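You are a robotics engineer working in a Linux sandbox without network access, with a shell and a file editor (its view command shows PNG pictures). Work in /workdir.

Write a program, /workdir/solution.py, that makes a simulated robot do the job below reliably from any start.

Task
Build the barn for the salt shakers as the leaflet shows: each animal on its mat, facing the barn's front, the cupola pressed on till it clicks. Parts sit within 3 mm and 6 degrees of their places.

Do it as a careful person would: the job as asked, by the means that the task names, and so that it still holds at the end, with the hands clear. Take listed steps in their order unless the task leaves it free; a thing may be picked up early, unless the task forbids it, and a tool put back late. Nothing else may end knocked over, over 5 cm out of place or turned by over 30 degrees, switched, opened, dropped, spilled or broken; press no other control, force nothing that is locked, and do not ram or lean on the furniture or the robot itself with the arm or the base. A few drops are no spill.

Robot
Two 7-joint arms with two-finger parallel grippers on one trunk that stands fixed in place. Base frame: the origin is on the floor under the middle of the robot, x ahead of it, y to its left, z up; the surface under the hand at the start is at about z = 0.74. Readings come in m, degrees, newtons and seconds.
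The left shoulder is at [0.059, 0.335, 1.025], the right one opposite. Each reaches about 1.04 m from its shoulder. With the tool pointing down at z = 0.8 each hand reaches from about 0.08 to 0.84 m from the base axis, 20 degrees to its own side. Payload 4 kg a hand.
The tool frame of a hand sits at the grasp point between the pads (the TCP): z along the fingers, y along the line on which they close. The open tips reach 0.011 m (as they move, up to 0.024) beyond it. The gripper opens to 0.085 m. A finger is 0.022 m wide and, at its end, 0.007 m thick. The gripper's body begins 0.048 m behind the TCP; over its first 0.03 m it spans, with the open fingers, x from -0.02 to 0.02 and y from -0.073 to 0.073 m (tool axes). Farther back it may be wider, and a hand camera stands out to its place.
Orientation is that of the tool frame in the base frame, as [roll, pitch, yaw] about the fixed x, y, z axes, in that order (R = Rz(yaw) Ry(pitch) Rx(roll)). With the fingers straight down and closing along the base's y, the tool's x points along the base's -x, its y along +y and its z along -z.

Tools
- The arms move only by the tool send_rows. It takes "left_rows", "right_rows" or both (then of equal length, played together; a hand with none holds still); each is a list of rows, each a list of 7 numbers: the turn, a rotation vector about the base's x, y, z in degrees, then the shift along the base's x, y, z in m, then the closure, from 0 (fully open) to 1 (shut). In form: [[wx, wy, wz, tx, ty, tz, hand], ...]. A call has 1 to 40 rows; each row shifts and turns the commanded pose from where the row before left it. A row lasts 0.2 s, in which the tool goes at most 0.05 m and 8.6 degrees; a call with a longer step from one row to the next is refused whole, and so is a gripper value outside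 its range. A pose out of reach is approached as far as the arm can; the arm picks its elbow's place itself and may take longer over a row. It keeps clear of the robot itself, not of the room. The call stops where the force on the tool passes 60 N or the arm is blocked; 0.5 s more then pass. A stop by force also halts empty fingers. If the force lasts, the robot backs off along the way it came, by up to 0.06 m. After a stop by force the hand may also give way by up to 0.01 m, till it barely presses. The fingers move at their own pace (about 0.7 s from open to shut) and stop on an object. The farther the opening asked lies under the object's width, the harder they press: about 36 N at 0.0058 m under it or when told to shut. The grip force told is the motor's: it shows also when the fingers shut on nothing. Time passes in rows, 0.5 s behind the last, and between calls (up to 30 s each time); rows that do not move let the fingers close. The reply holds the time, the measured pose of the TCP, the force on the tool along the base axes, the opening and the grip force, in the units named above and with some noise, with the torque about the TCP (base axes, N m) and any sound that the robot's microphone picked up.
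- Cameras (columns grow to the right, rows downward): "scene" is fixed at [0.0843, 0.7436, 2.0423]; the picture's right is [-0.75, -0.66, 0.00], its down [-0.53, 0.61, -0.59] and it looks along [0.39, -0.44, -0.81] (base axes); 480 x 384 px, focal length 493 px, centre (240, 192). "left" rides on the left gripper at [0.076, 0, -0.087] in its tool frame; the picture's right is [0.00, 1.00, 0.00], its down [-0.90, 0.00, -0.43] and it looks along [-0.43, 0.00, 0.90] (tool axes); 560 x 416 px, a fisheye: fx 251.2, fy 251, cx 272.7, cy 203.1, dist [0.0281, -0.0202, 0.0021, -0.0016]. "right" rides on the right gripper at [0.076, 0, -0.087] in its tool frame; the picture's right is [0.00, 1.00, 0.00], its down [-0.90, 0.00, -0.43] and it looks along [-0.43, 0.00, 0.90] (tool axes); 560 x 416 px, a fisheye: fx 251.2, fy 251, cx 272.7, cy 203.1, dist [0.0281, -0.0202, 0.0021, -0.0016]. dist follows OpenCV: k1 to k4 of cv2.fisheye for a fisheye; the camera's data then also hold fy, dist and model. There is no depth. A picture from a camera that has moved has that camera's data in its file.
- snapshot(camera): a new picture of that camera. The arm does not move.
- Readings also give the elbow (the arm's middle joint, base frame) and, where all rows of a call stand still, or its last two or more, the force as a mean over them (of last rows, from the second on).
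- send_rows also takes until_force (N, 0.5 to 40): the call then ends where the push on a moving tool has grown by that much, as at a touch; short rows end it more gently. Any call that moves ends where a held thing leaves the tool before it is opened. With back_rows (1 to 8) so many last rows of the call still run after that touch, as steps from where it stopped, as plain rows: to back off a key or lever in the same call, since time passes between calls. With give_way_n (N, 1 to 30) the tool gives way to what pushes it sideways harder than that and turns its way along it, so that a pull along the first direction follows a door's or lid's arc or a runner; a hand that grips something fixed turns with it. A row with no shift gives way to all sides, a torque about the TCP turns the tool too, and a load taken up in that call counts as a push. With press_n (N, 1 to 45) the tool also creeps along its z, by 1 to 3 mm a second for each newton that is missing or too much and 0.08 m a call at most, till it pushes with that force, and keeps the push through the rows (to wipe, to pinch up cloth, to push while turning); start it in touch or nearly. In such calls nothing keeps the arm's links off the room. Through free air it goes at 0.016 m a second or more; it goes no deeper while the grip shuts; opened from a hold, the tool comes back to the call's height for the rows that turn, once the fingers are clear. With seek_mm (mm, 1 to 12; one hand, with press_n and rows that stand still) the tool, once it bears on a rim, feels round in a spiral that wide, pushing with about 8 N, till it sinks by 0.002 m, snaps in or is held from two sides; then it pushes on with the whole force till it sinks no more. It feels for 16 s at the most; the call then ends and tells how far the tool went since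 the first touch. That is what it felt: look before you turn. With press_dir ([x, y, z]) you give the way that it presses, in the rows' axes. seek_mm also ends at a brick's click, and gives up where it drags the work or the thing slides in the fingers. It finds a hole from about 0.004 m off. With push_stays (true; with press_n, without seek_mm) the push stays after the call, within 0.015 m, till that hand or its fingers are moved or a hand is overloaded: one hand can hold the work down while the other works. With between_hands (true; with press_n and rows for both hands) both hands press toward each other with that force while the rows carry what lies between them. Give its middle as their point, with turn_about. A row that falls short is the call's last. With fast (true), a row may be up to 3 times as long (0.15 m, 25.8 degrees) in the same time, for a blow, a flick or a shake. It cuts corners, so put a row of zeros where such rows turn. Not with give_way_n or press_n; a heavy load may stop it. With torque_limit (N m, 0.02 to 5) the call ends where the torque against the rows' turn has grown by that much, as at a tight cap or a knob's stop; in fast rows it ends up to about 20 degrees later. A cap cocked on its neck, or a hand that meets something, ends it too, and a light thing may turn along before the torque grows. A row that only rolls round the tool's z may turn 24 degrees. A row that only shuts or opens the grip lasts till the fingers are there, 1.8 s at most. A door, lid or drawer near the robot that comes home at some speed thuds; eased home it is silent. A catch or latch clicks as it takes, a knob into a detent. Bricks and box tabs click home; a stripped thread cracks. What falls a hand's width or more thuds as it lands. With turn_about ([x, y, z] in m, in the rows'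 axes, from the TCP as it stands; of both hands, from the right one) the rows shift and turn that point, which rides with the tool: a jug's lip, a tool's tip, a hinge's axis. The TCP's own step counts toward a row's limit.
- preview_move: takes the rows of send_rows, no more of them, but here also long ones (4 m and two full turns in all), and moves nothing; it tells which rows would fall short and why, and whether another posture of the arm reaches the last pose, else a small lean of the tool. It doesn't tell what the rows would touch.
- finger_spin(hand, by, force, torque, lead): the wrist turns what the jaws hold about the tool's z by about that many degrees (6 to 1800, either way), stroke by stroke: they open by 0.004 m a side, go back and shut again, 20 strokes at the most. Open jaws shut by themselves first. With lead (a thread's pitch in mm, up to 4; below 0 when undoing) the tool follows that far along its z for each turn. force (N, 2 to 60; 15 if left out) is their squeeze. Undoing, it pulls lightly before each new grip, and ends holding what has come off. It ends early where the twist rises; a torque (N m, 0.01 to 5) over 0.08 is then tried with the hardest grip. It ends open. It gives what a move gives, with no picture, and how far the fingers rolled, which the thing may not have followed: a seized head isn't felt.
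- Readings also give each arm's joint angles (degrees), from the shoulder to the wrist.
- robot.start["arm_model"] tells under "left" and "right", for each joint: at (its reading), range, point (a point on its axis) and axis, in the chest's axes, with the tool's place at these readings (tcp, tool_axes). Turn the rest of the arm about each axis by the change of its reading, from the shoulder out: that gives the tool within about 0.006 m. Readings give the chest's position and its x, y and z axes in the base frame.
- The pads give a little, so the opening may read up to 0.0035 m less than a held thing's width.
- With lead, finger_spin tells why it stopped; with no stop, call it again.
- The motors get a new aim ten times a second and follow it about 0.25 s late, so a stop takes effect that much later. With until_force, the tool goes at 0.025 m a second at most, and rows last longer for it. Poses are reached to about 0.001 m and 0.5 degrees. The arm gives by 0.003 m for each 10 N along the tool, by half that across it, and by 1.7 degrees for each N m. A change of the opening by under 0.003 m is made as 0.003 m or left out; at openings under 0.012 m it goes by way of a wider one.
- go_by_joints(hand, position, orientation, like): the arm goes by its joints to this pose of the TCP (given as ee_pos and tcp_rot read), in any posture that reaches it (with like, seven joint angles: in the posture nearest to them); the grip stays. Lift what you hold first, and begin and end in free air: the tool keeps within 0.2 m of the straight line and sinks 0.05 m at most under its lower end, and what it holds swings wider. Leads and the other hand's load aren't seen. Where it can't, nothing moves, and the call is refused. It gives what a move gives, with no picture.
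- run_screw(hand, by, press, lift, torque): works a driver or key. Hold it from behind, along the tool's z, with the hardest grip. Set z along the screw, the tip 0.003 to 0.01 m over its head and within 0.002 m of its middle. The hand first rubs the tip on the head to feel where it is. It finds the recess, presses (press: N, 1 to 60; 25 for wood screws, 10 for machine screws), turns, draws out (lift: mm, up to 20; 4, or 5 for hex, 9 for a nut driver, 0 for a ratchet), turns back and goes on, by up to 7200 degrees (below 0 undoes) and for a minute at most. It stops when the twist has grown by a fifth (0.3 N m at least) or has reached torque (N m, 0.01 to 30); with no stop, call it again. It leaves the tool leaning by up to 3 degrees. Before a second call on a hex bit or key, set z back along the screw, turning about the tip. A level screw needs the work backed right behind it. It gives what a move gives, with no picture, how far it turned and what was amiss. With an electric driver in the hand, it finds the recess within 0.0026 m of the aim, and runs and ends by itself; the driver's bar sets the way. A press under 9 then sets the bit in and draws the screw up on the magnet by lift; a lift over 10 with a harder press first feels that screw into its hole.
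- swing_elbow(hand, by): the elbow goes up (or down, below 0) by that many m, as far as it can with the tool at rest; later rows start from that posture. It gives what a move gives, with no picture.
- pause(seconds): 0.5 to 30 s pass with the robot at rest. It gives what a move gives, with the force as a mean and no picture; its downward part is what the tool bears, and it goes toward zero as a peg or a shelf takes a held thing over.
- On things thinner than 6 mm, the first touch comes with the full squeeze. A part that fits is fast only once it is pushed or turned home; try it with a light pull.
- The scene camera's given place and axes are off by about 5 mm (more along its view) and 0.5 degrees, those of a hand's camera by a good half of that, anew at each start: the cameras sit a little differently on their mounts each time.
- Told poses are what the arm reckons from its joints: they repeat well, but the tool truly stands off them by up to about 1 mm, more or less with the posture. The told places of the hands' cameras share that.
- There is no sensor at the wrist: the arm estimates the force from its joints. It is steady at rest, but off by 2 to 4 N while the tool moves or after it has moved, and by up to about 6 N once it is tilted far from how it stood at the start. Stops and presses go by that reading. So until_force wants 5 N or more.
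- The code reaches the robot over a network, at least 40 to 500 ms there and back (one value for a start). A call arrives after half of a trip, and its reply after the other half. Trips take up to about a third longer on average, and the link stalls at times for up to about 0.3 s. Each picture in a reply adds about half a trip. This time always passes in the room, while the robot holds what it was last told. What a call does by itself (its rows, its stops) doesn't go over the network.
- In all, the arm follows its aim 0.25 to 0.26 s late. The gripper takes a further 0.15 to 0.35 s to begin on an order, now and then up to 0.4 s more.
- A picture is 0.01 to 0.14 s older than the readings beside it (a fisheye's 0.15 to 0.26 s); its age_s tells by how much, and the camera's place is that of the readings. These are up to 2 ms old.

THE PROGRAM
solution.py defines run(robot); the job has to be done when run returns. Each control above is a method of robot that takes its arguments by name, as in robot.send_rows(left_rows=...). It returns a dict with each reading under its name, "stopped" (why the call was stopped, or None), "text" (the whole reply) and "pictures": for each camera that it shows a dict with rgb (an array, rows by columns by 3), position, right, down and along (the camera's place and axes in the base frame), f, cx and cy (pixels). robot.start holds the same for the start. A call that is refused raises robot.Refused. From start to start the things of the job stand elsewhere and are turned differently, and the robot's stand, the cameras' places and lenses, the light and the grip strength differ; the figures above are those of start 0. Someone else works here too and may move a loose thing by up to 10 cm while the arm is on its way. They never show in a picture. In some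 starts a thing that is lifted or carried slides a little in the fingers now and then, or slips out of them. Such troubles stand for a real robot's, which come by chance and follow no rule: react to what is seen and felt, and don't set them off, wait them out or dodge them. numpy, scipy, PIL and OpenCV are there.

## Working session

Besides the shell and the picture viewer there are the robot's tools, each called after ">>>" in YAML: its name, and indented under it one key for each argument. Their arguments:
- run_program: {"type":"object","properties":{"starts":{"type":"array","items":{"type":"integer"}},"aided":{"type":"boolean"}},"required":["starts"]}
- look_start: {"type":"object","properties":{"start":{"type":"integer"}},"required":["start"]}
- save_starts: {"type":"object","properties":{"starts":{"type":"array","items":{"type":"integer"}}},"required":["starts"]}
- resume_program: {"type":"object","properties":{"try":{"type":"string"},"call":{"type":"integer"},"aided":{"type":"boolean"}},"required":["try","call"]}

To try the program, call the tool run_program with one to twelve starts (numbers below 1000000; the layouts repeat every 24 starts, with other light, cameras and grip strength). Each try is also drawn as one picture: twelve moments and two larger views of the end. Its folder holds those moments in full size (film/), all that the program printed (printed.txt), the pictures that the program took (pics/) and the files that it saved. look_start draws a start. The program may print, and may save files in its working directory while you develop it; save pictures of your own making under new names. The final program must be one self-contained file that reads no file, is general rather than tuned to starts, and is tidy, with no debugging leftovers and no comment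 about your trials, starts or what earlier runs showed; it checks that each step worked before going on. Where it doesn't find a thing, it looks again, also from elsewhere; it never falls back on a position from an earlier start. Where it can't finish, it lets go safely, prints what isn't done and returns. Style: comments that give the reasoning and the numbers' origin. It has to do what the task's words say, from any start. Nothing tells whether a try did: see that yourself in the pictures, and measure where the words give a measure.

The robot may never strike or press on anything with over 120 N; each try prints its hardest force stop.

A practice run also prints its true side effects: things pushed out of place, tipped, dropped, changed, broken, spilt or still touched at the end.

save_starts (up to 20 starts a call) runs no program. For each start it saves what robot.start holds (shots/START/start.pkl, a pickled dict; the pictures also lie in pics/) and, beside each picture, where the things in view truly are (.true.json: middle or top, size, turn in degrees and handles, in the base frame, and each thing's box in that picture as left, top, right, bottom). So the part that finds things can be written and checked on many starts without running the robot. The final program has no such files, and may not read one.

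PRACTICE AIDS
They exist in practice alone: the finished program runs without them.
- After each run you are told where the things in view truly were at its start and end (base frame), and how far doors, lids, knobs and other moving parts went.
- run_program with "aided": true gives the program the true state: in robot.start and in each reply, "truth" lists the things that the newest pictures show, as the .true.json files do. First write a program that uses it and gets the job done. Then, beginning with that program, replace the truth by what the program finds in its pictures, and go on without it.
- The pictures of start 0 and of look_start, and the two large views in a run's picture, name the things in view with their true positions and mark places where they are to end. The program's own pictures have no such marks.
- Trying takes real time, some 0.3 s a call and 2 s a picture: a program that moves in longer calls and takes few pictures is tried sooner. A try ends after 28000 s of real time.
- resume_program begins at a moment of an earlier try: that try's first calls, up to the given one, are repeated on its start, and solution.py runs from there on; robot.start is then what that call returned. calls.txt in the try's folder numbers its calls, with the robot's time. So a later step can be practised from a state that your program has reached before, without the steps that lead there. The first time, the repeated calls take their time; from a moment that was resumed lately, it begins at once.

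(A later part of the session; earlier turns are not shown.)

```bash
cd /workdir && cat src/g_scene.py src/h_handling.py
```

```text
# ----------------------------------------------------------------------------
# The scene: where each thing is thought to be, and how that is kept up to date.
# ----------------------------------------------------------------------------

# How each loose thing rests on the table, in the order of the search: large and plain things first.
RESTS = {"rack": pose(z=TABLE_Z + 16), "base": pose(z=TABLE_Z + 20), "loft": pose(z=TABLE_Z + LOFT_THICK),
         "roof": pose(z=TABLE_Z + TAB), "leaflet": pose(z=TABLE_Z + 6, roll=-30),
         **dict.fromkeys(("owl", "hen", "pig", "cupola", "rabbit", "cow"), pose(z=TABLE_Z)), "vane": VANE_LYING}
THERE = 0.5         # the presence from which a thing counts as seen where it is expected
GLIMPSED = 0.45     # and from which a sighting from afar is worth a closer look
CAMERA_ERROR = (0.6, 0.6, 0.6, 0.15, 0.15, 0.15)       # the arm's 1 mm at most, and what calibrating leaves
TABLE_MIDDLE = np.array([600, 0])
# Where the hands look from to see it all, as (x, y to the hand's own side, z, yaw, lean): they cover the table twice.
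SURVEY = {"left": [(500, 360, 1040, 15, 0), (660, 330, 1120, 90, 0), (520, 120, 1040, 0, 0)],
          "right": [(500, 360, 1040, -15, 0), (680, 330, 1050, -15, 15), (660, 30, 1050, 0, 20), (500, 30, 1040, 0, 0)]}


def kit(name):
    """A thing as it is at the start, as (shape, pose) parts: the rack is full."""
    inmates = RACK_PLACES if name == "rack" else {}
    return [(SHAPES[name], np.eye(4)), *((SHAPES[part], pose(*at)) for part, at in inmates.items())]


def placed(parts, T):
    return [(shape, T @ place) for shape, place in parts]


class Scene:
    def __init__(self):
        self.poses, self.supports = {}, {}      # a thing without a support rests on the table

    def copy(self):
        twin = Scene()
        twin.poses, twin.supports = dict(self.poses), dict(self.supports)
        return twin

    def add(self, name, T, support=None):
        self.poses[name], self.supports[name] = T, support

    def enter(self, name, T):
        """Add a thing as it is at the start."""
        self.add(name, T)
        for part, at in RACK_PLACES.items() if name == "rack" else ():
            self.add(part, T @ pose(*at), name)

    def remove(self, name):
        del self.poses[name], self.supports[name]

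    def stack(self, name):
        """A thing and all that stands on it."""
        return [name] + [top for other, support in self.supports.items() if support == name for top in self.stack(other)]

    def foot(self, name):
        return self.foot(self.supports[name]) if self.supports[name] else name

    def things(self, but=()):
        return [(SHAPES[name], T) for name, T in self.poses.items() if name not in but]

    def parts(self, name):
        return [(SHAPES[top], inv(self.poses[name]) @ self.poses[top]) for top in self.stack(name)]

    def move(self, name, T):
        by = T @ inv(self.poses[name])
        for top in self.stack(name):
            self.poses[top] = by @ self.poses[top]

    def room(self, but=()):
        return Room([TABLE, *self.things(but)])

    def refit(self, name, pictures, loads=(), levels=(5, 3, 1.7, 1)):
        """Correct where a thing stands on the table; tell whether the pictures show it there."""
        parts, others = self.parts(name), [*self.things(self.stack(name)), *loads]
        found = fit(parts, self.poses[name], pictures, others, levels=levels)
        if presence(placed(parts, found.pose), pictures, others) < THERE:
            return False
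        self.move(name, found.pose)
        return True

    def align(self, support, pictures, loads=()):
        """Take out what each camera's told pose is off by, so that whatever
        is then measured in the pictures is measured from this support."""
        others = [*self.things(self.stack(support)), *loads]
        for picture in pictures:
            camera = picture.camera
            parts = placed(self.parts(support), inv(camera) @ self.poses[support])
            picture.move(camera @ inv(fit(parts, camera, [picture], others, CAMERA_ERROR, levels=(1.7, 1)).pose))

    def search(self, name, parts, pictures, centre, reach):
        """(presence, pose) of the likeliest place on the table for some parts, within reach of a centre."""
        known = self.things(self.stack(name) if name in self.poses else ())
        room, large = Room(known), SHAPES[name].radius > 180
        guesses = candidates(parts, [RESTS[name]], pictures, known, centre, reach)
        best = 0, None
        for guess in itertools.islice((T for T in guesses if room.clears(placed(parts, T), -8)), 4):
            T = fit(parts, guess, pictures, known, levels=(6, 3, 1.7) if large else (3, 1.7)).pose
            if room.clears(placed(parts, T), -3):
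                best = max(best, (presence(placed(parts, T), pictures, known), T), key=lambda found: found[0])
        return best


def viewpoints(hand, targets, others, unlike, allowed):
    """Up to three tool poses, best first, from which a hand's camera sees much of some things,
    and from another side than the cameras at the places `unlike`."""
    corners = np.concatenate([apply(T, shape.corners) for shape, T in targets])
    centre, size = (corners.min(0) + corners.max(0)) / 2, norm(np.ptp(corners, axis=0)) / 2
    now = hand.aim @ hand.mount

    def worth(eye, hiders):
        pitch = size / norm(centre - eye) / 14
        owner = draw(View(aimed(eye, centre), pitch, -16 * pitch, -16 * pitch, 33, 33), targets + hiders)[2]
        baseline = min((min(angle(eye - centre, side * (old - centre)) for side in (1, -1)) for old in unlike), default=90)
        return math.sqrt(np.sum((owner >= 0) & (owner < len(targets)))) * pitch * min(baseline / 50, 1)

    def tool_for(eye):
        # The things are to appear over the fingers: in the picture's middle, or to one side of it.
        tools = [aimed(eye, centre) @ pose(yaw=roll) @ pose(roll=-8) @ pose(pitch=aside) @ inv(hand.mount)
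                 for roll in range(0, 360, 30) for aside in (0, -28, 28)]
        eased = [(hand.arm.ease(T), T) for T in tools]
        usable = sorted(((apart(hand.aim, T)[1] / 120 - ease, index) for index, (ease, T) in enumerate(eased) if ease > 0.2 and T[2, 2] < -0.3))
        return next((tools[index] for _, index in usable[:6] if allowed(tools[index])), None)

    found = []
    ahead = apply(inv(now), centre)
    if ahead[2] > 0 and abs(ahead[0]) < 0.7 * ahead[2] and -0.5 < ahead[1] / ahead[2] < 0.1 and allowed(hand.aim):
        found.append((1.5 * worth(now[:3, 3], others + hand.body(hand.aim)[:1]), hand.aim))       # staying saves a move
    eyes = [centre + pose(yaw=bearing, pitch=-rise)[:3, 0] * (size + distance)
            for bearing in range(0, 360, 24) for rise in (20, 40, 60, 85) for distance in (140, 210, 290)]
    tools = ((worth(eye, []), eye) for eye in eyes if norm(eye - hand.arm.shoulder) < REACH + 230)
    for bound, eye in sorted(tools, key=lambda option: -option[0]):
        if len(found) >= 3 and bound <= found[0][0]:
            break
        tool = tool_for(eye)
        if tool is not None:
            found = sorted([*found, (worth(eye, others), tool)], key=lambda option: -option[0])
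    return [tool for value, tool in found[:3] if value > 0]


# ----------------------------------------------------------------------------
# Handling: look, pick and place, with the other hand's camera as a second eye.
# ----------------------------------------------------------------------------

ARM_GAP = 45                    # between the two arms
IN_HAND = (4, 2, 4, 4, 7, 4)    # how far a thing may sit from where it was aimed at, in the tool's axes
IN_FLAT_GRIP = (4, 1, 4, 0, 7, 0)       # flat faces can only slide along the pads
AT_REST = (3, 3, 2, 3, 3, 6)    # and from where it was let go
SEATED = 2.5                    # a part that stops higher than this over its place stands on something


class Handler:
    def __init__(self, robot):
        self.link = Link(robot)
        self.hands = [Hand(self.link, side) for side in ("left", "right")]
        self.scene = Scene()

    def other(self, hand):
        return self.hands[hand is self.hands[0]]

    def loads(self):
        return [(SHAPES[hand.load], hand.pose @ hand.held) for hand in self.hands if hand.load]

    def travel(self, hand, goal, opening=None):
        """Take a hand to a pose by the lowest clear way."""
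        other = self.other(hand)
        body = hand.body if opening is None else functools.partial(hand.body, width=opening)
        room = Room([TABLE, *self.scene.things(), *other.body(other.aim)])
        legs = hand.arm.route(hand.aim, goal, body, room, hand.read("joint angles")[6])
        if legs is None:
            raise Setback(f"there is no clear way for the {hand.side} hand")
        up, across, down = legs
        if opening is not None:
            hand.opening = opening
        # Two still rows at each corner, which the arm would otherwise cut.
        path = up + up[-1:] * 2 + across
        if hand.load and down:
            hand.follow(path or [hand.aim])
            if hand.feel(between(hand.aim, goal, 5, 2)):
                raise Setback(f"the {hand.load} met something on its way down")
        else:
            hand.follow([*path, *path[-1:] * 2 * bool(down), *down[:-1], goal])

    def rest(self, hand):
        """An idle hand waits at its home, so that the arms never cross."""
        if not hand.load and apart(hand.aim, hand.arm.home)[0] > 5:
            self.travel(hand, hand.arm.home, OPEN)

    def picture(self, hand, shot=None):
        picture, other = hand.picture(shot), self.other(hand)
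        picture.riders += [(gripper(round(other.width)), other.pose), (WRIST, other.pose)]
        return picture

    def look(self, hand, targets, unlike=(), keep_off=()):
        """A picture of some things from a good place, or None where the hand has none. The
        hand stays on its own side of the other one, which may move through `keep_off`."""
        other, arm, body = self.other(hand), hand.arm, functools.partial(hand.body, width=OPEN)
        limbs = [*other.body(other.aim), *keep_off]
        hiders = [thing for thing in self.scene.things() + other.body(other.aim, other.width)[:2]
                  if not any(thing[1] is T for _, T in targets)]
        room, apart_from = Room([TABLE, *self.scene.things(), *targets, *limbs]), Room(limbs)

        def allowed(tool):
            aside = arm.sign * (arm.wrist(tool) + arm.shoulder - other.arm.wrist(other.aim) - other.arm.shoulder)[1]
            return aside > 130 and room.clears(body(tool), 28) and apart_from.clears(body(tool), ARM_GAP)
        for tool in viewpoints(hand, targets, hiders, unlike, allowed):
            if tool is hand.aim and hand.opening == OPEN:
                return self.picture(hand)
            if arm.route(tool, arm.home, body, room):
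                with contextlib.suppress(Setback):
                    self.travel(hand, tool, OPEN)
                    return self.picture(hand)
        return None

    def both_views(self, hand, targets, keep_off=()):
        """Pictures of some things from this hand where it is, and from the other one."""
        second = self.look(self.other(hand), targets, [(hand.pose @ hand.mount)[:3, 3]], keep_off)
        return [self.picture(hand)] + ([second] if second else [])

    def find(self, name, pictures=()):
        """Look for a thing on the table: near where it was, from two more sides, and failing that, all over."""
        scene = self.scene
        parts = scene.parts(name) if name in scene.poses else kit(name)
        if name in scene.poses:
            last, more = scene.poses[name], []
            spot = [(Shape(box(200, 200, (0, 40), RED)), pose(*last[:2, 3], TABLE_Z))]
            for hand in sorted(self.hands * 2, key=lambda hand: -hand.arm.sign * last[1, 3]):
                if not hand.load and len(more) < 2:
                    self.rest(self.other(hand))
                    more += filter(None, [self.look(hand, spot, [picture.camera[:3, 3] for picture in more])])
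            # It may have been moved by 100, and the last look may have erred by a little.
            seen, T = scene.search(name, parts, [*pictures, *more], last[:2, 3], 130)
            if seen >= THERE:
                return scene.move(name, T)
        if self.loads():
            raise Setback(f"the {name} is not where it was")
        seen, T = scene.search(name, parts, self.overview(), TABLE_MIDDLE, 800)
        if seen < GLIMPSED:
            raise Setback(f"the {name} is nowhere to be seen")
        return scene.move(name, T) if name in scene.poses else scene.enter(name, T)

    def overview(self):
        """Pictures of the whole table. The first ones also tell how the cameras sit."""
        pictures = []
        for hand in self.hands:
            self.rest(self.other(hand))
            shots = []
            for x, y, z, yaw, lean in SURVEY[hand.side]:
                tool = pose(x, y * hand.arm.sign, z, pitch=-lean) @ pose(yaw=yaw) @ DOWN
                if self.scene.room().clears(hand.body(tool, OPEN), CRUISE_GAP):
                    self.travel(hand, tool, OPEN)
                    shots.append(hand.snapshot())
            if hand.mount is MOUNT:
                hand.calibrate(shots)
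            pictures += [hand.picture(shot) for shot in shots]
        return pictures

    def confirm(self, name, pictures):
        """Correct where a thing stands from close pictures; tell whether it was about there. If not, find it."""
        foot, expected = self.scene.foot(name), self.scene.poses[name]
        if not self.scene.refit(foot, pictures, self.loads()):
            self.find(foot, pictures)
            return False
        return np.less(apart(expected, self.scene.poses[name]), 8).all()

    def neighbours(self, name):
        """The small things on the table that the open hand (73 to either side) may touch when it takes this one."""
        here = self.scene.poses[name][:3, 3]
        return [other for other, T in self.scene.poses.items() if other != name and not self.scene.supports[other]
                and SHAPES[other].radius < 60 and norm(T[:3, 3] - here) < 100]

    def approach(self, name, hand, grasp):
        """Bring the open hand before a thing and look at it; tell how to go in, or None if things have changed."""
        expected = self.scene.poses[name]
        way = access(name, expected, grasp, self.scene.room([name]))
        ready = raised(expected @ grasp.tool, FEEL_FROM * grasp.felt)
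        self.rest(self.other(hand))
        self.travel(hand, ready @ pose(z=-way.retreat), way.opening)
        pictures = [self.picture(hand)]
        if not self.confirm(name, pictures):
            return None
        for near in self.neighbours(name):
            self.scene.refit(near, pictures, levels=(3, 1.7))
        return access(name, self.scene.poses[name], grasp, self.scene.room([name]))

    def grip(self, name, hand, grasp, way):
        """Go in and close on a thing; back out again if that does not feel as it should."""
        thing, outside = self.scene.poses[name], hand.aim
        tool = thing @ grasp.tool
        ready = raised(tool, FEEL_FROM * grasp.felt)
        hand.opening = way.opening
        hand.move(ready @ pose(z=-way.retreat), 8)
        try:
            if hand.feel(between(hand.aim, ready, 5, 2)):
                raise Setback(f"the fingers met something on their way to the {name}")
            if grasp.felt:
                hand.feel(between(ready, raised(tool, -5), 2, 2))
                if hand.pose[2, 3] > tool[2, 3] + 3.5:
                    raise Setback(f"the fingers did not get down beside the {name}")
                # The fingers grow longer as they close.
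                hand.send([raised(hand.aim, 0.4 + tip_rise(grasp.width) - tip_rise(way.opening))])
            hand.open_to(0)
            # The pads give, so that a held thing reads up to 3.5 too narrow.
            if not -6 < hand.width - grasp.width < 5:
                raise Setback(f"the fingers closed to {hand.width:.0f} mm on the {name}, not to {grasp.width:.0f}")
        except Setback:
            hand.open_to(way.opening)
            hand.send([*between(hand.aim, ready, 5, 2), *between(ready, outside, 12, 4)])
            raise
        hand.load, hand.held = name, inv(shifted(grasp.tool, thing[:3, :3].T @ (hand.pose - tool)[:3, 3]))
        self.scene.remove(name)

    def take(self, name, goals):
        """Grip a thing so that it can be put at one of the goals, which may move with what is seen."""
        for _ in range(4):
            plan = choose(self.hands, name, self.scene.poses[name], goals(), self.scene.room([name]))
            if plan is None:
                raise Setback(f"no grasp takes the {name} to its place")
            way = self.approach(name, plan.hand, plan.grasp)
            if way:
                self.grip(name, plan.hand, plan.grasp, way)
                return plan
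        raise Setback(f"the {name} is never where it was last seen")

    def measure(self, name, guess, pictures, support, freedom, axes):
        """The pose of a thing that is not in the scene, as measured from a support."""
        thing = [(SHAPES[name], np.eye(4))]
        # The thing comes first: it hides part of its support, and its edges must not be taken for the support's.
        guess = fit(thing, guess, pictures, self.scene.things(), freedom, axes, levels=(5, 3, 1.7)).pose
        if support:
            foot = self.scene.foot(support)
            if not self.scene.refit(foot, pictures, placed(thing, guess), levels=(3, 1.7)):
                self.find(foot, pictures)
                raise Setback(f"the {foot} has been moved")
            self.scene.align(support, pictures, placed(thing, guess))
        found = fit(thing, guess, pictures, self.scene.things(), freedom, axes, levels=(1.7, 1))
        if presence(placed(thing, found.pose), pictures, self.scene.things()) < THERE:
            raise Setback(f"the {name} is not to be seen where it should be")
        return found.pose

    def line_up(self, hand, goal, support):
        """Hold the load over its goal, as both cameras see it. Returns the tool's pose for the goal."""
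        name = hand.load
        freedom = IN_FLAT_GRIP if name not in SMALL and hand.width < 35 else IN_HAND
        self.travel(hand, hover(name, goal(), self.scene.room()) @ inv(hand.held))
        if not support:         # any place on the table close to the goal will do
            return goal() @ inv(hand.held)
        for _ in range(3):
            before = goal() @ inv(hand.held)
            later = hand.body(before) + hand.body(before @ pose(z=-70), OPEN) + hand.body(before @ pose(z=-120), OPEN)
            pictures = self.both_views(hand, self.loads(), later)
            tool = hand.pose
            hand.held = inv(tool) @ self.measure(name, tool @ hand.held, pictures, support, freedom, tool[:3, :3])
            tool = goal() @ inv(hand.held)
            hand.move(raised(tool, CLEAR - 2), 3)
            # A small correction is made to within the arm's 0.5 mm; a larger one is looked at again.
            if np.less(apart(before, tool), 4).all():
                return tool
        raise Setback(f"the {name} does not stay put in the fingers")

    def lower(self, hand, tool):
        """Let the load down into its place; tell whether it got there. The arm gives by 0.3 mm for each
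        newton, so aiming 1.5 too deep seats a tab with 5 N. An animal would only be pushed askew by that."""
        name = hand.load
        hand.feel(between(hand.aim, raised(tool, -0.5 if name in ANIMALS else -1.5), 2, 2), force=8)
        if hand.pose[2, 3] - tool[2, 3] > SEATED and name not in ANIMALS:
            hand.press(12, seek_mm=3)
        return hand.pose[2, 3] - tool[2, 3] < SEATED

    def release(self, hand, grasp, support):
        """Open the fingers no more than needed, and draw them back."""
        name, thing = hand.load, hand.pose @ hand.held
        grasp = grasp._replace(tool=inv(hand.held))
        way = access(name, thing, grasp, self.scene.room()) or Access(max(grasp.width + 7, 13), 0, 70)
        hand.open_to(way.opening)
        hand.load = None
        self.scene.add(name, thing, support)
        free = raised(hand.aim, FEEL_FROM * grasp.felt)
        hand.follow([*between(hand.aim, free, 4, 2), *between(free, free @ pose(z=-way.retreat), 10, 2)])

    def place(self, hand, grasp, goal, support):
        name = hand.load
        for _ in range(3):
            tool = self.line_up(hand, goal, support)
            if self.lower(hand, tool):
                self.release(hand, grasp, support)
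                return
            hand.move(raised(tool, CLEAR), 4)
        raise Setback(f"the {name} does not go down into its place")

    def inspect(self, hand, name):
        """Measure where a thing has come to rest."""
        guess, support = self.scene.poses[name], self.scene.supports[name]
        pictures = self.both_views(hand, [(SHAPES[name], guess)])
        self.rest(self.other(hand))
        if not support:
            self.scene.move(name, pose(*guess[:2, 3], yaw=heading(guess)) @ RESTS[name])
            self.confirm(name, pictures)
            return
        self.scene.remove(name)
        try:
            guess = self.measure(name, guess, pictures, support, AT_REST, np.eye(3))
        finally:
            self.scene.add(name, guess, support)

    def carry(self, name, goals, support=None):
        """Bring a thing to one of some goals."""
        plan = self.take(name, goals)
        if plan.hand.send(between(plan.hand.aim, raised(plan.hand.aim, CLEAR), 4, 2)):
            raise Setback(f"the {name} did not come up")
        self.place(plan.hand, plan.grasp, lambda: goals()[plan.goal], support)
        self.inspect(plan.hand, name)

    def turn(self, name, by):
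        """Turn a thing about the upright through its origin, without taking it out of its hole,
        by as much of an angle as one stroke of a hand makes with ease."""
        support, room = self.scene.supports[name], self.scene.room([name])

        def stroke(tool, share):
            axis = frame(self.scene.poses[name][:3, 3], np.eye(3))
            return [axis @ pose(yaw=yaw) @ inv(axis) @ tool for yaw in np.linspace(0, share * by, int(abs(by) / 6) + 2)]

        def cost(option):
            hand, grasp, share = option
            return grasp.cost + 3 * (1 - share) + max(effort(hand.arm, T) for T in stroke(self.scene.poses[name] @ grasp.tool, share))
        grasps = [grasp for grasp in GRASPS[SHAPES[name]] if not grasp.felt and grasp.tool[2, 2] < -0.7
                  and access(name, self.scene.poses[name], grasp, room)]
        hand, grasp, share = best = min(itertools.product(self.hands, grasps, (1, 0.75, 0.5, 0.25)), key=cost)
        way = cost(best) < math.inf and self.approach(name, hand, grasp)
        if not way:
            raise Setback(f"the {name} cannot be turned as it stands")
        path = stroke(self.scene.poses[name] @ grasp.tool, share)
        self.grip(name, hand, grasp, way)
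        hand.follow(path)
        self.release(hand, grasp, support)
        self.inspect(hand, name)
```

```bash
cd /workdir && cat src/i_task.py build.py dev/overlay.py dev/mock.py
```

```text
# ----------------------------------------------------------------------------
# The job.
# ----------------------------------------------------------------------------

Step = collections.namedtuple("Step", "support places")


def step(support, x, y, z, yaws=(0,)):
    return Step(support, [pose(x, y, z, yaw) for yaw in yaws])


LOFT_Z = WALL_HIGH + LOFT_THICK
EITHER_WAY, CROSSWISE, ANY_WAY = (0, 180), (90, -90), range(0, 360, 20)
# The leaflet's steps in their order: what a part stands on, its place in the base's
# frame (x to the right seen from the front, y to the back) and the yaws that fit.
STEPS = {"back wall": step("base", 0, BACK_Y, 0),
         "right end wall": step("base", SIDE, MAT_Y, 0, CROSSWISE),
         "left end wall": step("base", -SIDE, MAT_Y, 0, CROSSWISE),
         "cow": step("base", -STALL, MAT_Y, 0),
         "pig": step("base", 0, MAT_Y, 0),
         "rabbit": step("base", STALL, MAT_Y, 0),
         "right divider": step("base", STALL / 2, MAT_Y, 0, CROSSWISE),
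         "left divider": step("base", -STALL / 2, MAT_Y, 0, CROSSWISE),
         "right gate": step("base", STALL, GATE_Y, 0),
         "middle gate": step("base", 0, GATE_Y, 0),
         "left gate": step("base", -STALL, GATE_Y, 0),
         "loft": step("base", 0, MAT_Y, LOFT_Z, EITHER_WAY),
         "gable": step("loft", 0, MAT_Y + LOFT_SLOT_Y, LOFT_Z),
         "hen": step("loft", -LOFT_MAT, MAT_Y, LOFT_Z),
         "owl": step("loft", LOFT_MAT, MAT_Y, LOFT_Z),
         "rail": step("loft", 0, MAT_Y - LOFT_SLOT_Y, LOFT_Z),
         "roof": step("loft", 0, MAT_Y, LOFT_Z, EITHER_WAY),
         "cupola": step("roof", 0, MAT_Y, LOFT_Z + PLINTH, ANY_WAY),
         "vane": step("cupola", 0, MAT_Y, LOFT_Z + PLINTH + CUPOLA_HIGH, ANY_WAY)}

TOLERANCE = (2.0, 4.0)      # the task's 3 mm and 6 degrees, less what the measuring may err by
BARN = Shape(box(296, 132, (-20, 130), RED))        # the room that the barn will take near the table

ELBOW_ROOM = 18     # left between the barn and what waits beside it; the knuckles overhang the base by 14


def handy(hands, scene, name, T, site):
    """Whether a thing at T is out of the way, and can be fetched with ease when the barn has grown up to its turn."""
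    if not Room([(BARN, site)]).clears([(SHAPES[name], T)], ELBOW_ROOM):
        return False
    before = list(STEPS)[:list(STEPS).index(name)]
    built = [(BASE, site), *((SHAPES[part], site @ STEPS[part].places[0]) for part in before)]
    plan = choose(hands, name, T, [site @ place for place in STEPS[name].places],
                  Room([TABLE, *built, *scene.things([name, "base", *before])]))
    return plan is not None and plan.cost < (5.5 if name == "vane" else 2.5)       # the vane goes in with a leaning hand


def parking(hands, scene, name, site):
    """A good place for a small thing to wait, or None. The table stands square to
    the robot, so the rectangle round all that stands on it is part of it."""
    here, room = scene.poses[name], scene.room([name])
    points = np.concatenate([apply(T, shape.skin(12))[:, :2] for shape, T in scene.things(["leaflet"])])
    low, high = points.min(0) + 15, np.minimum(points.max(0) - 15, 740)
    around_it = Room([*scene.things([name]), (BARN, site)])
    probe = Shape(lathe([(25, 0), (25, 200)], RED, sides=8))
    spots = []
    for x, y in itertools.product(np.arange(low[0], high[0], 22), np.arange(low[1], high[1], 22)):
        gap = around_it.gap([(probe, pose(x, y, TABLE_Z))], 60)
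        if gap > ELBOW_ROOM:
            spots.append((((60 - gap) / 20) ** 2 + math.hypot(x - here[0, 3], y - here[1, 3]) / 400, x, y))
    for _, x, y in sorted(spots)[:30]:
        places = [pose(x, y, yaw=heading(site) + turn) @ RESTS[name] for turn in (0, 90, 180, 270)]
        places = [T for T in places if handy(hands, scene, name, T, site)]
        plan = choose(hands, name, here, places, room)
        if plan and plan.cost < 2.5:
            return places[plan.goal]
    return None


def sites(scene):
    """Places to build at, best first: facing the robot, where both hands reach all of the barn, with little to clear away."""
    here, fixed = scene.poses["base"], Room(scene.things(("base", *SMALL)))
    small = [Room([(SHAPES[name], scene.poses[name])]) for name in SMALL if name in scene.poses]
    rated = []
    for site in [here, *(pose(x, y, here[2, 3], yaw) for x in range(470, 671, 20) for y in range(-100, 101, 15)
                         for yaw in range(-120, -59, 10))]:
        x, y, turn = site[0, 3], site[1, 3], wrap(heading(site) + 90)
        cost = ((x - 560) / 55) ** 2 + (y / 70) ** 2 + (turn / 25) ** 2 + (site is not here)
        gap = fixed.gap([(BARN, site)], 40) if cost < 7 else 0
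        if gap > 12:
            crowd = sum(not thing.clears([(BARN, site)], ELBOW_ROOM) for thing in small)
            rated.append((cost + ((40 - gap) / 15) ** 2 + 0.6 * crowd, len(rated), site))
    kept = []
    for _, _, site in sorted(rated):
        if not any(np.all(np.less(apart(site, other), (40, 25))) for other in kept):
            kept.append(site)
    return kept


def plan_site(hands, scene):
    """Where to build, and which small things are to wait where."""
    for site in sites(scene)[:8]:
        future, parkings = scene.copy(), []
        for name in SMALL:
            if name in future.poses and not handy(hands, future, name, future.poses[name], site):
                place = parking(hands, future, name, site)
                if place is not None:
                    future.add(name, place)
                    parkings.append((name, place))
                elif not Room([(BARN, site)]).clears([(SHAPES[name], future.poses[name])], ELBOW_ROOM):
                    break
        else:
            return site, parkings
    raise Setback("there is no room to build the barn within reach")


class Builder(Handler):
    def unfold(self):
        """Raise both hands and take them home, elbows up."""
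        for hand in self.hands:
            hand.move(raised(hand.aim, max(hand.arm.home[2, 3] - hand.aim[2, 3], 1)), 40)
        for hand in self.hands:
            home = hand.arm.home
            self.link.call("go_by_joints", hand=hand.side, position=(home[:3, 3] / 1000).tolist(), like=hand.arm.joints(home),
                           orientation=Rotation.from_matrix(home[:3, :3]).as_euler("xyz", degrees=True).tolist())
            hand.aim = hand.pose

    def survey(self):
        pictures = self.overview()
        for name in RESTS:
            centre, reach = TABLE_MIDDLE, 800
            if name == "leaflet" and "rack" in self.scene.poses:
                # It is only in the way where it stands close behind the rack; farther off, the table's edges mimic it.
                centre, reach = apply(self.scene.poses["rack"], (0, 330, 0))[:2], 300
            seen, T = self.scene.search(name, kit(name), pictures, centre, reach)
            if seen >= GLIMPSED:
                self.scene.enter(name, T)

    def lay_base(self):
        """Clear a site and bring the base there."""
        site, parkings = plan_site(self.hands, self.scene)
        for name, place in parkings:
            self.carry(name, lambda: [place])
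        here, room = self.scene.poses["base"], self.scene.room(["base"])
        if site is here:
            return
        if choose(self.hands, "base", here, [site], room) is None:
            halts = [pose(x, y, site[2, 3], yaw) for x in (560, 600, 640, 700) for y in (-40, 0, 40) for yaw in range(0, 360, 20)]
            self.carry("base", lambda: [T for T in halts if room.clears([(BASE, raised(T, 20))], 15)])
        self.carry("base", lambda: [site])

    def error(self, name, places):
        """How far a part is from the nearest of some places, as a share of the tolerance."""
        T = inv(self.scene.poses["base"]) @ self.scene.poses[name]
        if places is STEPS[name].places and len(places) == len(ANY_WAY):
            places = [places[0] @ pose(yaw=heading(T))]
        return min(max(np.divide(apart(place, T), TOLERANCE)) for place in places)

    def fit_in(self, name):
        support, places = STEPS[name]
        if name not in self.scene.poses:
            self.find(name)
        if self.scene.supports[name] != support or self.error(name, places) > 1:
            self.carry(name, lambda: [self.scene.poses["base"] @ place for place in places], support)
        if self.error(name, places) > 1:
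            raise Setback(f"the {name} is not quite in its place")

    def click_on(self):
        """Press the cupola over its peg's catch. That takes some 20 N, at which it
        would slide in a grip, so the shut fingertips push on its top."""
        def tool(yaw):
            return pose(*apply(self.scene.poses["cupola"], (0, 0, CUPOLA_HIGH + tip_reach(0))), yaw) @ DOWN
        hand, yaw = min(itertools.product(self.hands, range(0, 360, 30)), key=lambda option:
                        effort(option[0].arm, tool(option[1])) + apart(option[0].aim, tool(option[1]))[1] / 500)
        self.rest(self.other(hand))
        self.travel(hand, raised(tool(yaw), 25), 0)
        if not self.confirm("cupola", [self.picture(hand)]):
            raise Setback("the barn has been moved")
        clicks = self.link.clicks
        hand.move(raised(tool(yaw), 10), 5)
        hand.feel(between(hand.aim, raised(tool(yaw), -3), 2, 2))
        for force in (30, 38, 45):
            hand.press(force)
            if self.link.clicks > clicks:
                break
        else:
            print("The cupola was pressed on with 45 N, but no click was heard.")
        # The push leaves the commanded pose up to 30 under the tool.
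        hand.send(between(hand.aim, raised(hand.aim, 50), 5, 2))
        hand.aim = hand.pose

    def point_vane(self):
        """The vane went in as the hand could hold it; on the leaflet it points to the right."""
        place = STEPS["vane"].places[:1]
        for _ in range(5):
            if self.error("vane", place) <= 1:
                return
            self.turn("vane", wrap(heading(self.scene.poses["base"]) - heading(self.scene.poses["vane"])))
        raise Setback("the vane does not point to the right")

    def recover(self):
        """Get both hands free after a setback."""
        for hand in self.hands:
            if hand.load:
                raise RuntimeError("holding")

    def build(self):
        jobs = [("the hands' first move", self.unfold), ("the search for the parts", self.survey), ("the base", self.lay_base),
                *((f"the {name}", functools.partial(self.fit_in, name)) for name in STEPS), ("the vane's turn", self.point_vane)]
        jobs.insert(-2, ("the cupola's click", self.click_on))
        for index, (title, job) in enumerate(jobs):
            for _ in range(4):
                try:
                    job()
                    break
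                except Setback as setback:
                    print(f"Setback with {title}: {setback}.")
                    self.recover()
            else:
                print("Not done:", ", ".join(title for title, _ in jobs[index:]))
                break
        for hand in self.hands:
            self.rest(hand)


def run(robot):
    Builder(robot).build()
"python build.py [dev [stop=NAME] [resume=RUN:KEY[:k]]]"
import sys,glob,pickle,base64
s=''.join(open(f).read() for f in sorted(glob.glob('/workdir/src/*.py')))
a=dict(x.split('=') for x in sys.argv[2:])
if sys.argv[1:2]==['dev']:
    o=open('/workdir/dev/overlay.py').read()
    if 'stop' in a: o=o.replace('_STOP = None','_STOP = %r'%a['stop'])
    if 'resume' in a:
        run,key,*k=a['resume'].split(':'); c=pickle.load(open(f'/workdir/runs/{run}/dev.pkl','rb'))['ckpt']
        item=[i for i in c.items() if i[0][1]==key][int(k[0]) if k else 0]; print('resume at call',item[0][0])
        o=o.replace('_RESUME = None','_RESUME = %r'%base64.b64encode(pickle.dumps(item)).decode())
    s+=o
open('/workdir/solution.py','w').write(s); compile(s,'solution.py','exec'); print(len(s.splitlines()),'lines')


# ---- development overlay ----
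import pickle, base64, traceback, time as _time
np.set_printoptions(precision=1, suppress=True, linewidth=250)
_D = dict(n=0, t=0.0, truth={}, events=[], ckpt={}, f=None, b=None, pres=[])
def _log(*a):
    print('%4d %6.1f' % (_D['n'], _D['t']), *a, file=_D['f'], flush=True)
def _six(T): return np.r_[T[:3, 3], Rotation.from_matrix(T[:3, :3]).as_rotvec(degrees=True)]
def _xyy(T): return np.array([*T[:3, 3], heading(T)])
class _Spy:
    def __init__(s, r): s._r = r; s.start = r.start; s.Refused = r.Refused
    def __getattr__(s, k):
        f = getattr(s._r, k)
        def g(**a):
            try: r = f(**a)
            except s._r.Refused as e: _D['n'] += 1; _log('REFUSED', k, e); raise
            _D['n'] += 1; _D['t'] = r.get('time', _D['t'])
            for t in r.get('truth') or []: _D['truth'].setdefault(t['name'], []).append((_D['n'], np.array(t['centre']) * 1000, t.get('yaw')))
            if k == 'snapshot': r['pictures'][a['camera']]['n'] = (_D['n'], a['camera']); return r
            h = 'left' if 'left_rows' in a or a.get('hand') == 'left' else 'right'
            extra = [l for l in r['text'].splitlines() if not l.startswith(('left_', 'right_', 'time', 'chest')) and l.strip() and 'joints allow' not in l]
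            _log('   .', h[0], k if k != 'send_rows' else len(a[h + '_rows']), {x: y for x, y in a.items() if x in ('until_force', 'press_n', 'seek_mm')} or '', np.array(r[h + '_ee_pos']) * 1000,
                 'F', np.array(r[h + '_ft_force']), 'w%.1f' % (r[h + '_width'] * 1000), 'q', np.round(r[h + '_joint angles']).astype(int), ' | '.join(extra)[:300])
            return r
        return g
def _wrap(cls, name, after=None, before=None):
    old = getattr(cls, name)
    def new(self, *a, **k):
        c = before(self, *a, **k) if before else None
        try: r = old(self, *a, **k)
        except Setback as e: _log('!!', name, e); raise
        if after: after(self, r, c, *a, **k)
        return r
    setattr(cls, name, new)
_presence = presence
def presence(*a):
    p = _presence(*a); _D['pres'].append(p); return p
def _pic(h, p, c, shot=None): pass
_hp = Hand.picture
def _picture(self, shot=None):
    shot = shot or self.snapshot(); p = _hp(self, shot); p.n = shot[0].get('n'); o = _D['b'].other(self)
    p.meta = (p.n, p.camera, shot[1], self.width, o.pose, o.width); return p
Hand.picture = _picture
def _event(kind, name, T, pictures, **more):
    b = _D['b']; _D['events'].append(dict(kind=kind, name=name, T=T, n=_D['n'], pics=[p.meta for p in pictures], poses=dict(b.scene.poses), supports=dict(b.scene.supports), loads=[(h.load, h.pose @ h.held) for h in b.hands if h.load], **more))
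def _refit(s, r, T0, name, pictures, *a, **k):
    _log('refit', name, r, 'p%.2f' % _D['pres'][-1], 'moved', _xyy(inv(T0) @ s.poses[name]), 'at', _xyy(s.poses[name])); _event('refit', name, T0, pictures)
_wrap(Scene, 'refit', _refit, lambda s, name, *a, **k: s.poses[name])
def _search(s, r, c, name, parts, pictures, centre, reach):
    _log('search', name, 'p%.2f' % r[0], None if r[1] is None else _xyy(r[1])); _event('search', name, r[1], pictures)
_wrap(Scene, 'search', _search)
def _measure(s, r, c, name, guess, pictures, support, *a):
    rel = _six(inv(s.scene.poses['base'] @ STEPS[name].places[0]) @ r) if support else ''
    _log('measure', name, 'views', [p.n[0] for p in pictures], 'p%.2f' % _D['pres'][-1], 'shift', _six(inv(guess) @ r), 'rel', rel); _event('measure', name, r, pictures)
_wrap(Handler, 'measure', _measure, lambda s, name, guess, pictures, *a: _event('guess', name, guess, pictures))
_wrap(Handler, 'lower', lambda s, r, c, h, tool: _log('lower', r, 'above %.1f' % (h.pose - tool)[2, 3]))
def _grip(s, name, hand, grasp, way):
    _log('GRIP', name, hand.side, 'tip', apply(grasp.tool, (0, 0, tip_reach(grasp.width))), 'w', grasp.width, 'lean %.0f' % angle((s.scene.poses[name] @ grasp.tool)[:3, 2], (0, 0, -1)), 'open %.0f margin %.1f' % way[:2])
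_wrap(Handler, 'grip', None, _grip)
for _m in ('take', 'place', 'travel', 'turn', 'find'): _wrap(Handler, _m)
def _state(b):
    return dict(scene=b.scene.__dict__, hands=[{k: v for k, v in h.__dict__.items() if k not in ('link', 'arm')} for h in b.hands], own={k: v for k, v in b.__dict__.items() if k not in ('link', 'hands', 'scene') and not callable(v)}, clicks=b.link.clicks)
def _save():
    pickle.dump({k: _D[k] for k in ('truth', 'events', 'ckpt')}, open('dev.pkl', 'wb'))
def _job(title):
    def before(s, *a):
        key = a[0] if a else title
        if (_D['n'], key) not in _D['ckpt']: _D['ckpt'][_D['n'], key] = pickle.dumps(_state(s))
        _log('=====', key); _save()
    return before
_RESUME = None
_STOP = None
_AFTERMATH = True
def run(robot):
    _D['f'] = open('log.txt', 'w'); t0 = _time.process_time()
    b = _D['b'] = Builder(_Spy(robot))
    for m in ('lay_base', 'fit_in', 'point_vane', 'click_on'): _wrap(Builder, m, None, _job(m))
    if _AFTERMATH:
        old_recover = b.recover
        def recover():
            for h in b.hands:
                if h.load:
                    name, T = h.load, h.pose @ h.held; _log('AFTERMATH', name, _xyy(T), 'w', h.width, h.link.reading['stopped'])
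                    if 'left the tool' not in (h.link.reading['stopped'] or ''):
                        _event('aftermath', name, T, [b.picture(h)]); raise SystemExit
                    h.load = None; h.send(between(h.aim, raised(h.aim, 60), 15, 5)); h.open_to(OPEN); pics = [b.picture(h)]
                    spot = [(Shape(box(240, 240, (0, 130), RED)), pose(*T[:2, 3], TABLE_Z))]
                    for g in (h, h, b.other(h), b.other(h)):
                        b.rest(b.other(g)); pics += filter(None, [b.look(g, spot, [p.camera[:3, 3] for p in pics])])
                    _event('aftermath', name, T, pics); b.link.call('pause', seconds=0.5); raise SystemExit
        b.recover = recover
    if _STOP:
        def halt(s, name):
            if name == _STOP: raise SystemExit
        _wrap(Builder, 'fit_in', None, halt)
    if _RESUME:
        (n, key), blob = pickle.loads(base64.b64decode(_RESUME)); st = pickle.loads(blob); _D['n'] = n
        b.scene.__dict__.update(st['scene']); b.__dict__.update(st['own']); b.link.clicks = st['clicks']
        for h, d in zip(b.hands, st['hands']): h.__dict__.update(d)
        if 'left_ee_pos' not in robot.start: b.link.call('pause', seconds=0.5)
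        b.unfold = b.survey = lambda: None
        if key != 'lay_base': b.lay_base = lambda: None
        old_fit_in = b.fit_in; todo = list(STEPS)[list(STEPS).index(key):] if key in STEPS else [] if key == 'point_vane' else ['vane'] if key == 'click_on' else list(STEPS)
        if key in ('vane', 'point_vane'): b.click_on = lambda: None
        b.fit_in = lambda name: old_fit_in(name) if name in todo else None
        if abs(np.linalg.det(b.scene.poses['base']) - 1) > 1e-9:
            B = b.scene.poses['base']; print('det', np.linalg.det(B)); N = pose(*B[:3, 3], heading(B))
            for k in b.scene.stack('base'):
                L = inv(B) @ b.scene.poses[k]; u, _, v = np.linalg.svd(L[:3, :3]); b.scene.poses[k] = N @ frame(L[:3, 3], u @ v)
        if b.scene.poses['loft'][2, 3] < 751: b.scene.poses['loft'][2, 3] = 752
    try: b.build()
    except SystemExit: pass
    except Exception: print(traceback.format_exc()[-600:]); _log(traceback.format_exc())
    _save(); print('calls', _D['n'], 't %.0f' % _D['t'], 'cpu %.0f' % (_time.process_time() - t0))
"kinematic mock with perfect vision: tests the planning alone. usage: python dev/mock.py layouts..."
exec(open('/workdir/dev/lab.py').read())
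import traceback
class Fake:
    class Refused(Exception): pass
    def __init__(s,n):
        st=pickle.load(open(f'/workdir/shots/{n}/start.pkl','rb')); s.start={k:v for k,v in st.items() if k!='pictures'}; s.r=dict(s.start); s.T={}; s.t=0; s.calls=0
        for h in('left','right'): s.T[h]=pose(*np.array(st[h+'_ee_pos'])*1000,*st[h+'_tcp_rot'][::-1])
    def upd(s,h):
        T=s.T[h]; s.r=dict(s.r); s.r[h+'_ee_pos']=T[:3,3]/1000; s.r[h+'_tcp_rot']=Rotation.from_matrix(T[:3,:3]).as_euler('xyz',degrees=True)
        q=Arm(h).joints(T); old=s.r[h+'_joint angles'][6]; s.r[h+'_joint angles']=q
    def go_by_joints(s,hand,position,orientation,like):
        s.T[hand]=pose(*np.array(position)*1000,*orientation[::-1]); s.upd(hand); s.r['stopped']=None; s.r['text']=''; return s.r
    def send_rows(s,left_rows=None,right_rows=None,until_force=None,**kw):
        h='left' if left_rows else 'right'; s.calls+=1; s.t+=0.7
        for r in left_rows or right_rows:
            assert norm(r[3:6])<=0.05 and norm(r[:3])<=8.6,r
            s.T[h]=frame(s.T[h][:3,3]+np.array(r[3:6])*1000,spin(r[:3])@s.T[h][:3,:3]); s.t+=max(.2,norm(r[3:6])/.025 if until_force else 0)
        s.upd(h); s.r[h+'_width']=max(OPEN*(1-r[6]),s.w)/1000 if r[6]==1 else OPEN*(1-r[6])/1000; s.r['stopped']=None; s.r['text']='heard: snap'; return s.r
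    w=0
TB='-t' in sys.argv
class Pic:
    def __init__(s,cam): s.camera=cam; s.riders=[]
class M(Builder):
    def survey(s):
        o=layout(s.n)
        if s.n in LEAF: o['leaflet']=pose(*LEAF[s.n][:2],746,LEAF[s.n][2],roll=-30)
        for k in RESTS:
            if k in o: s.scene.add(k,o[k])
        for k in RACK_PLACES: s.scene.add(k,o[k],'rack')
        s.scene.refit=lambda *a,**k:True
    def picture(s,hand,shot=None): s.pics+=1; return Pic(hand.pose@hand.mount)
    def measure(s,name,guess,pictures,*a):
        if len(pictures)<2: s.log.append('ONEVIEW')
        return guess
    def lower(s,hand,tool): hand.feel(between(hand.aim,tool,2,2)); return True
    def grip(s,name,hand,grasp,way):
        s.link.robot.w=grasp.width; old=hand.feel
        if grasp.felt:
            z=(s.scene.poses[name]@grasp.tool)[2,3]; hand.feel=lambda path,force=7:old([T for T in path if T[2,3]>=z-.5],force)
        super().grip(name,hand,grasp,way); hand.__dict__.pop('feel',None); s.way=way
    def recover(s):
        if TB: traceback.print_exc()
        pickle.dump((s.scene.poses,s.scene.supports,[(h.aim,h.load,h.held,h.width) for h in s.hands]),open(f'/workdir/v/fail{s.n}.pkl','wb')); raise Setback('stop')
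    def turn(s,name,by): s.log.append('turn %.0f'%by); s.cur='turn'; super().turn(name,by)
    def take(s,name,goals):
        s.cur=name; start=s.scene.poses[name]; t=time.time(); p=super().take(name,goals); g=goals()[p.goal]; a=p.hand.arm
        w2=access(name,g,p.grasp,s.scene.room()); c=apply(p.grasp.tool,(0,0,tip_reach(p.grasp.width)))
        s.log.append('%-14s %s tip%s w%.0f lean %2.0f/%2.0f ease %.1f/%.1f margin %.1f/%.1f cost %.1f to %s'%(name,p.hand.side[0],c.round(),p.grasp.width,angle((start@p.grasp.tool)[:3,2],(0,0,-1)),angle((g@p.grasp.tool)[:3,2],(0,0,-1)),a.ease(start@p.grasp.tool),a.ease(g@p.grasp.tool),s.way.margin,w2.margin,p.cost,xyy(g).round()))
        s.costs.append((round(p.cost,1),name)); return p
LEAF={0:(790,440,-80),12:(795,437,-93),1:(900,360,-90),3:(790,400,-90),4:(850,400,-85),8:(760,500,-90),16:(748,400,-87)}
if __name__=='__main__':
  V='-v' in sys.argv
  for n in [int(a) for a in sys.argv[1:] if a[0]!='-']:
    f=Fake(n); b=M(f); b.n=n; b.log=[]; b.costs=[]; b.cur=''; b.pics=0; t=time.time(); res='OK'
    try: b.build()
    except Setback as e: res='FAIL %s: %s'%(b.cur,e)
    except Exception: res=traceback.format_exc()
    if V: print('\n'.join(b.log))
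    print(n,res,'base',xyy(b.scene.poses.get('base',I4)).round(),'moves',sum(l!='ONEVIEW' for l in b.log),'oneview',b.log.count('ONEVIEW'),'sim %.0fs calls %d pics %d cpu %.0fs'%(f.t,f.calls,b.pics,time.time()-t),[(float(c),k) for c,k in sorted(b.costs)[-3:] if c>2],flush=True)
    pickle.dump(b.scene.poses,open(f'/workdir/v/end{n}.pkl','wb'))
```

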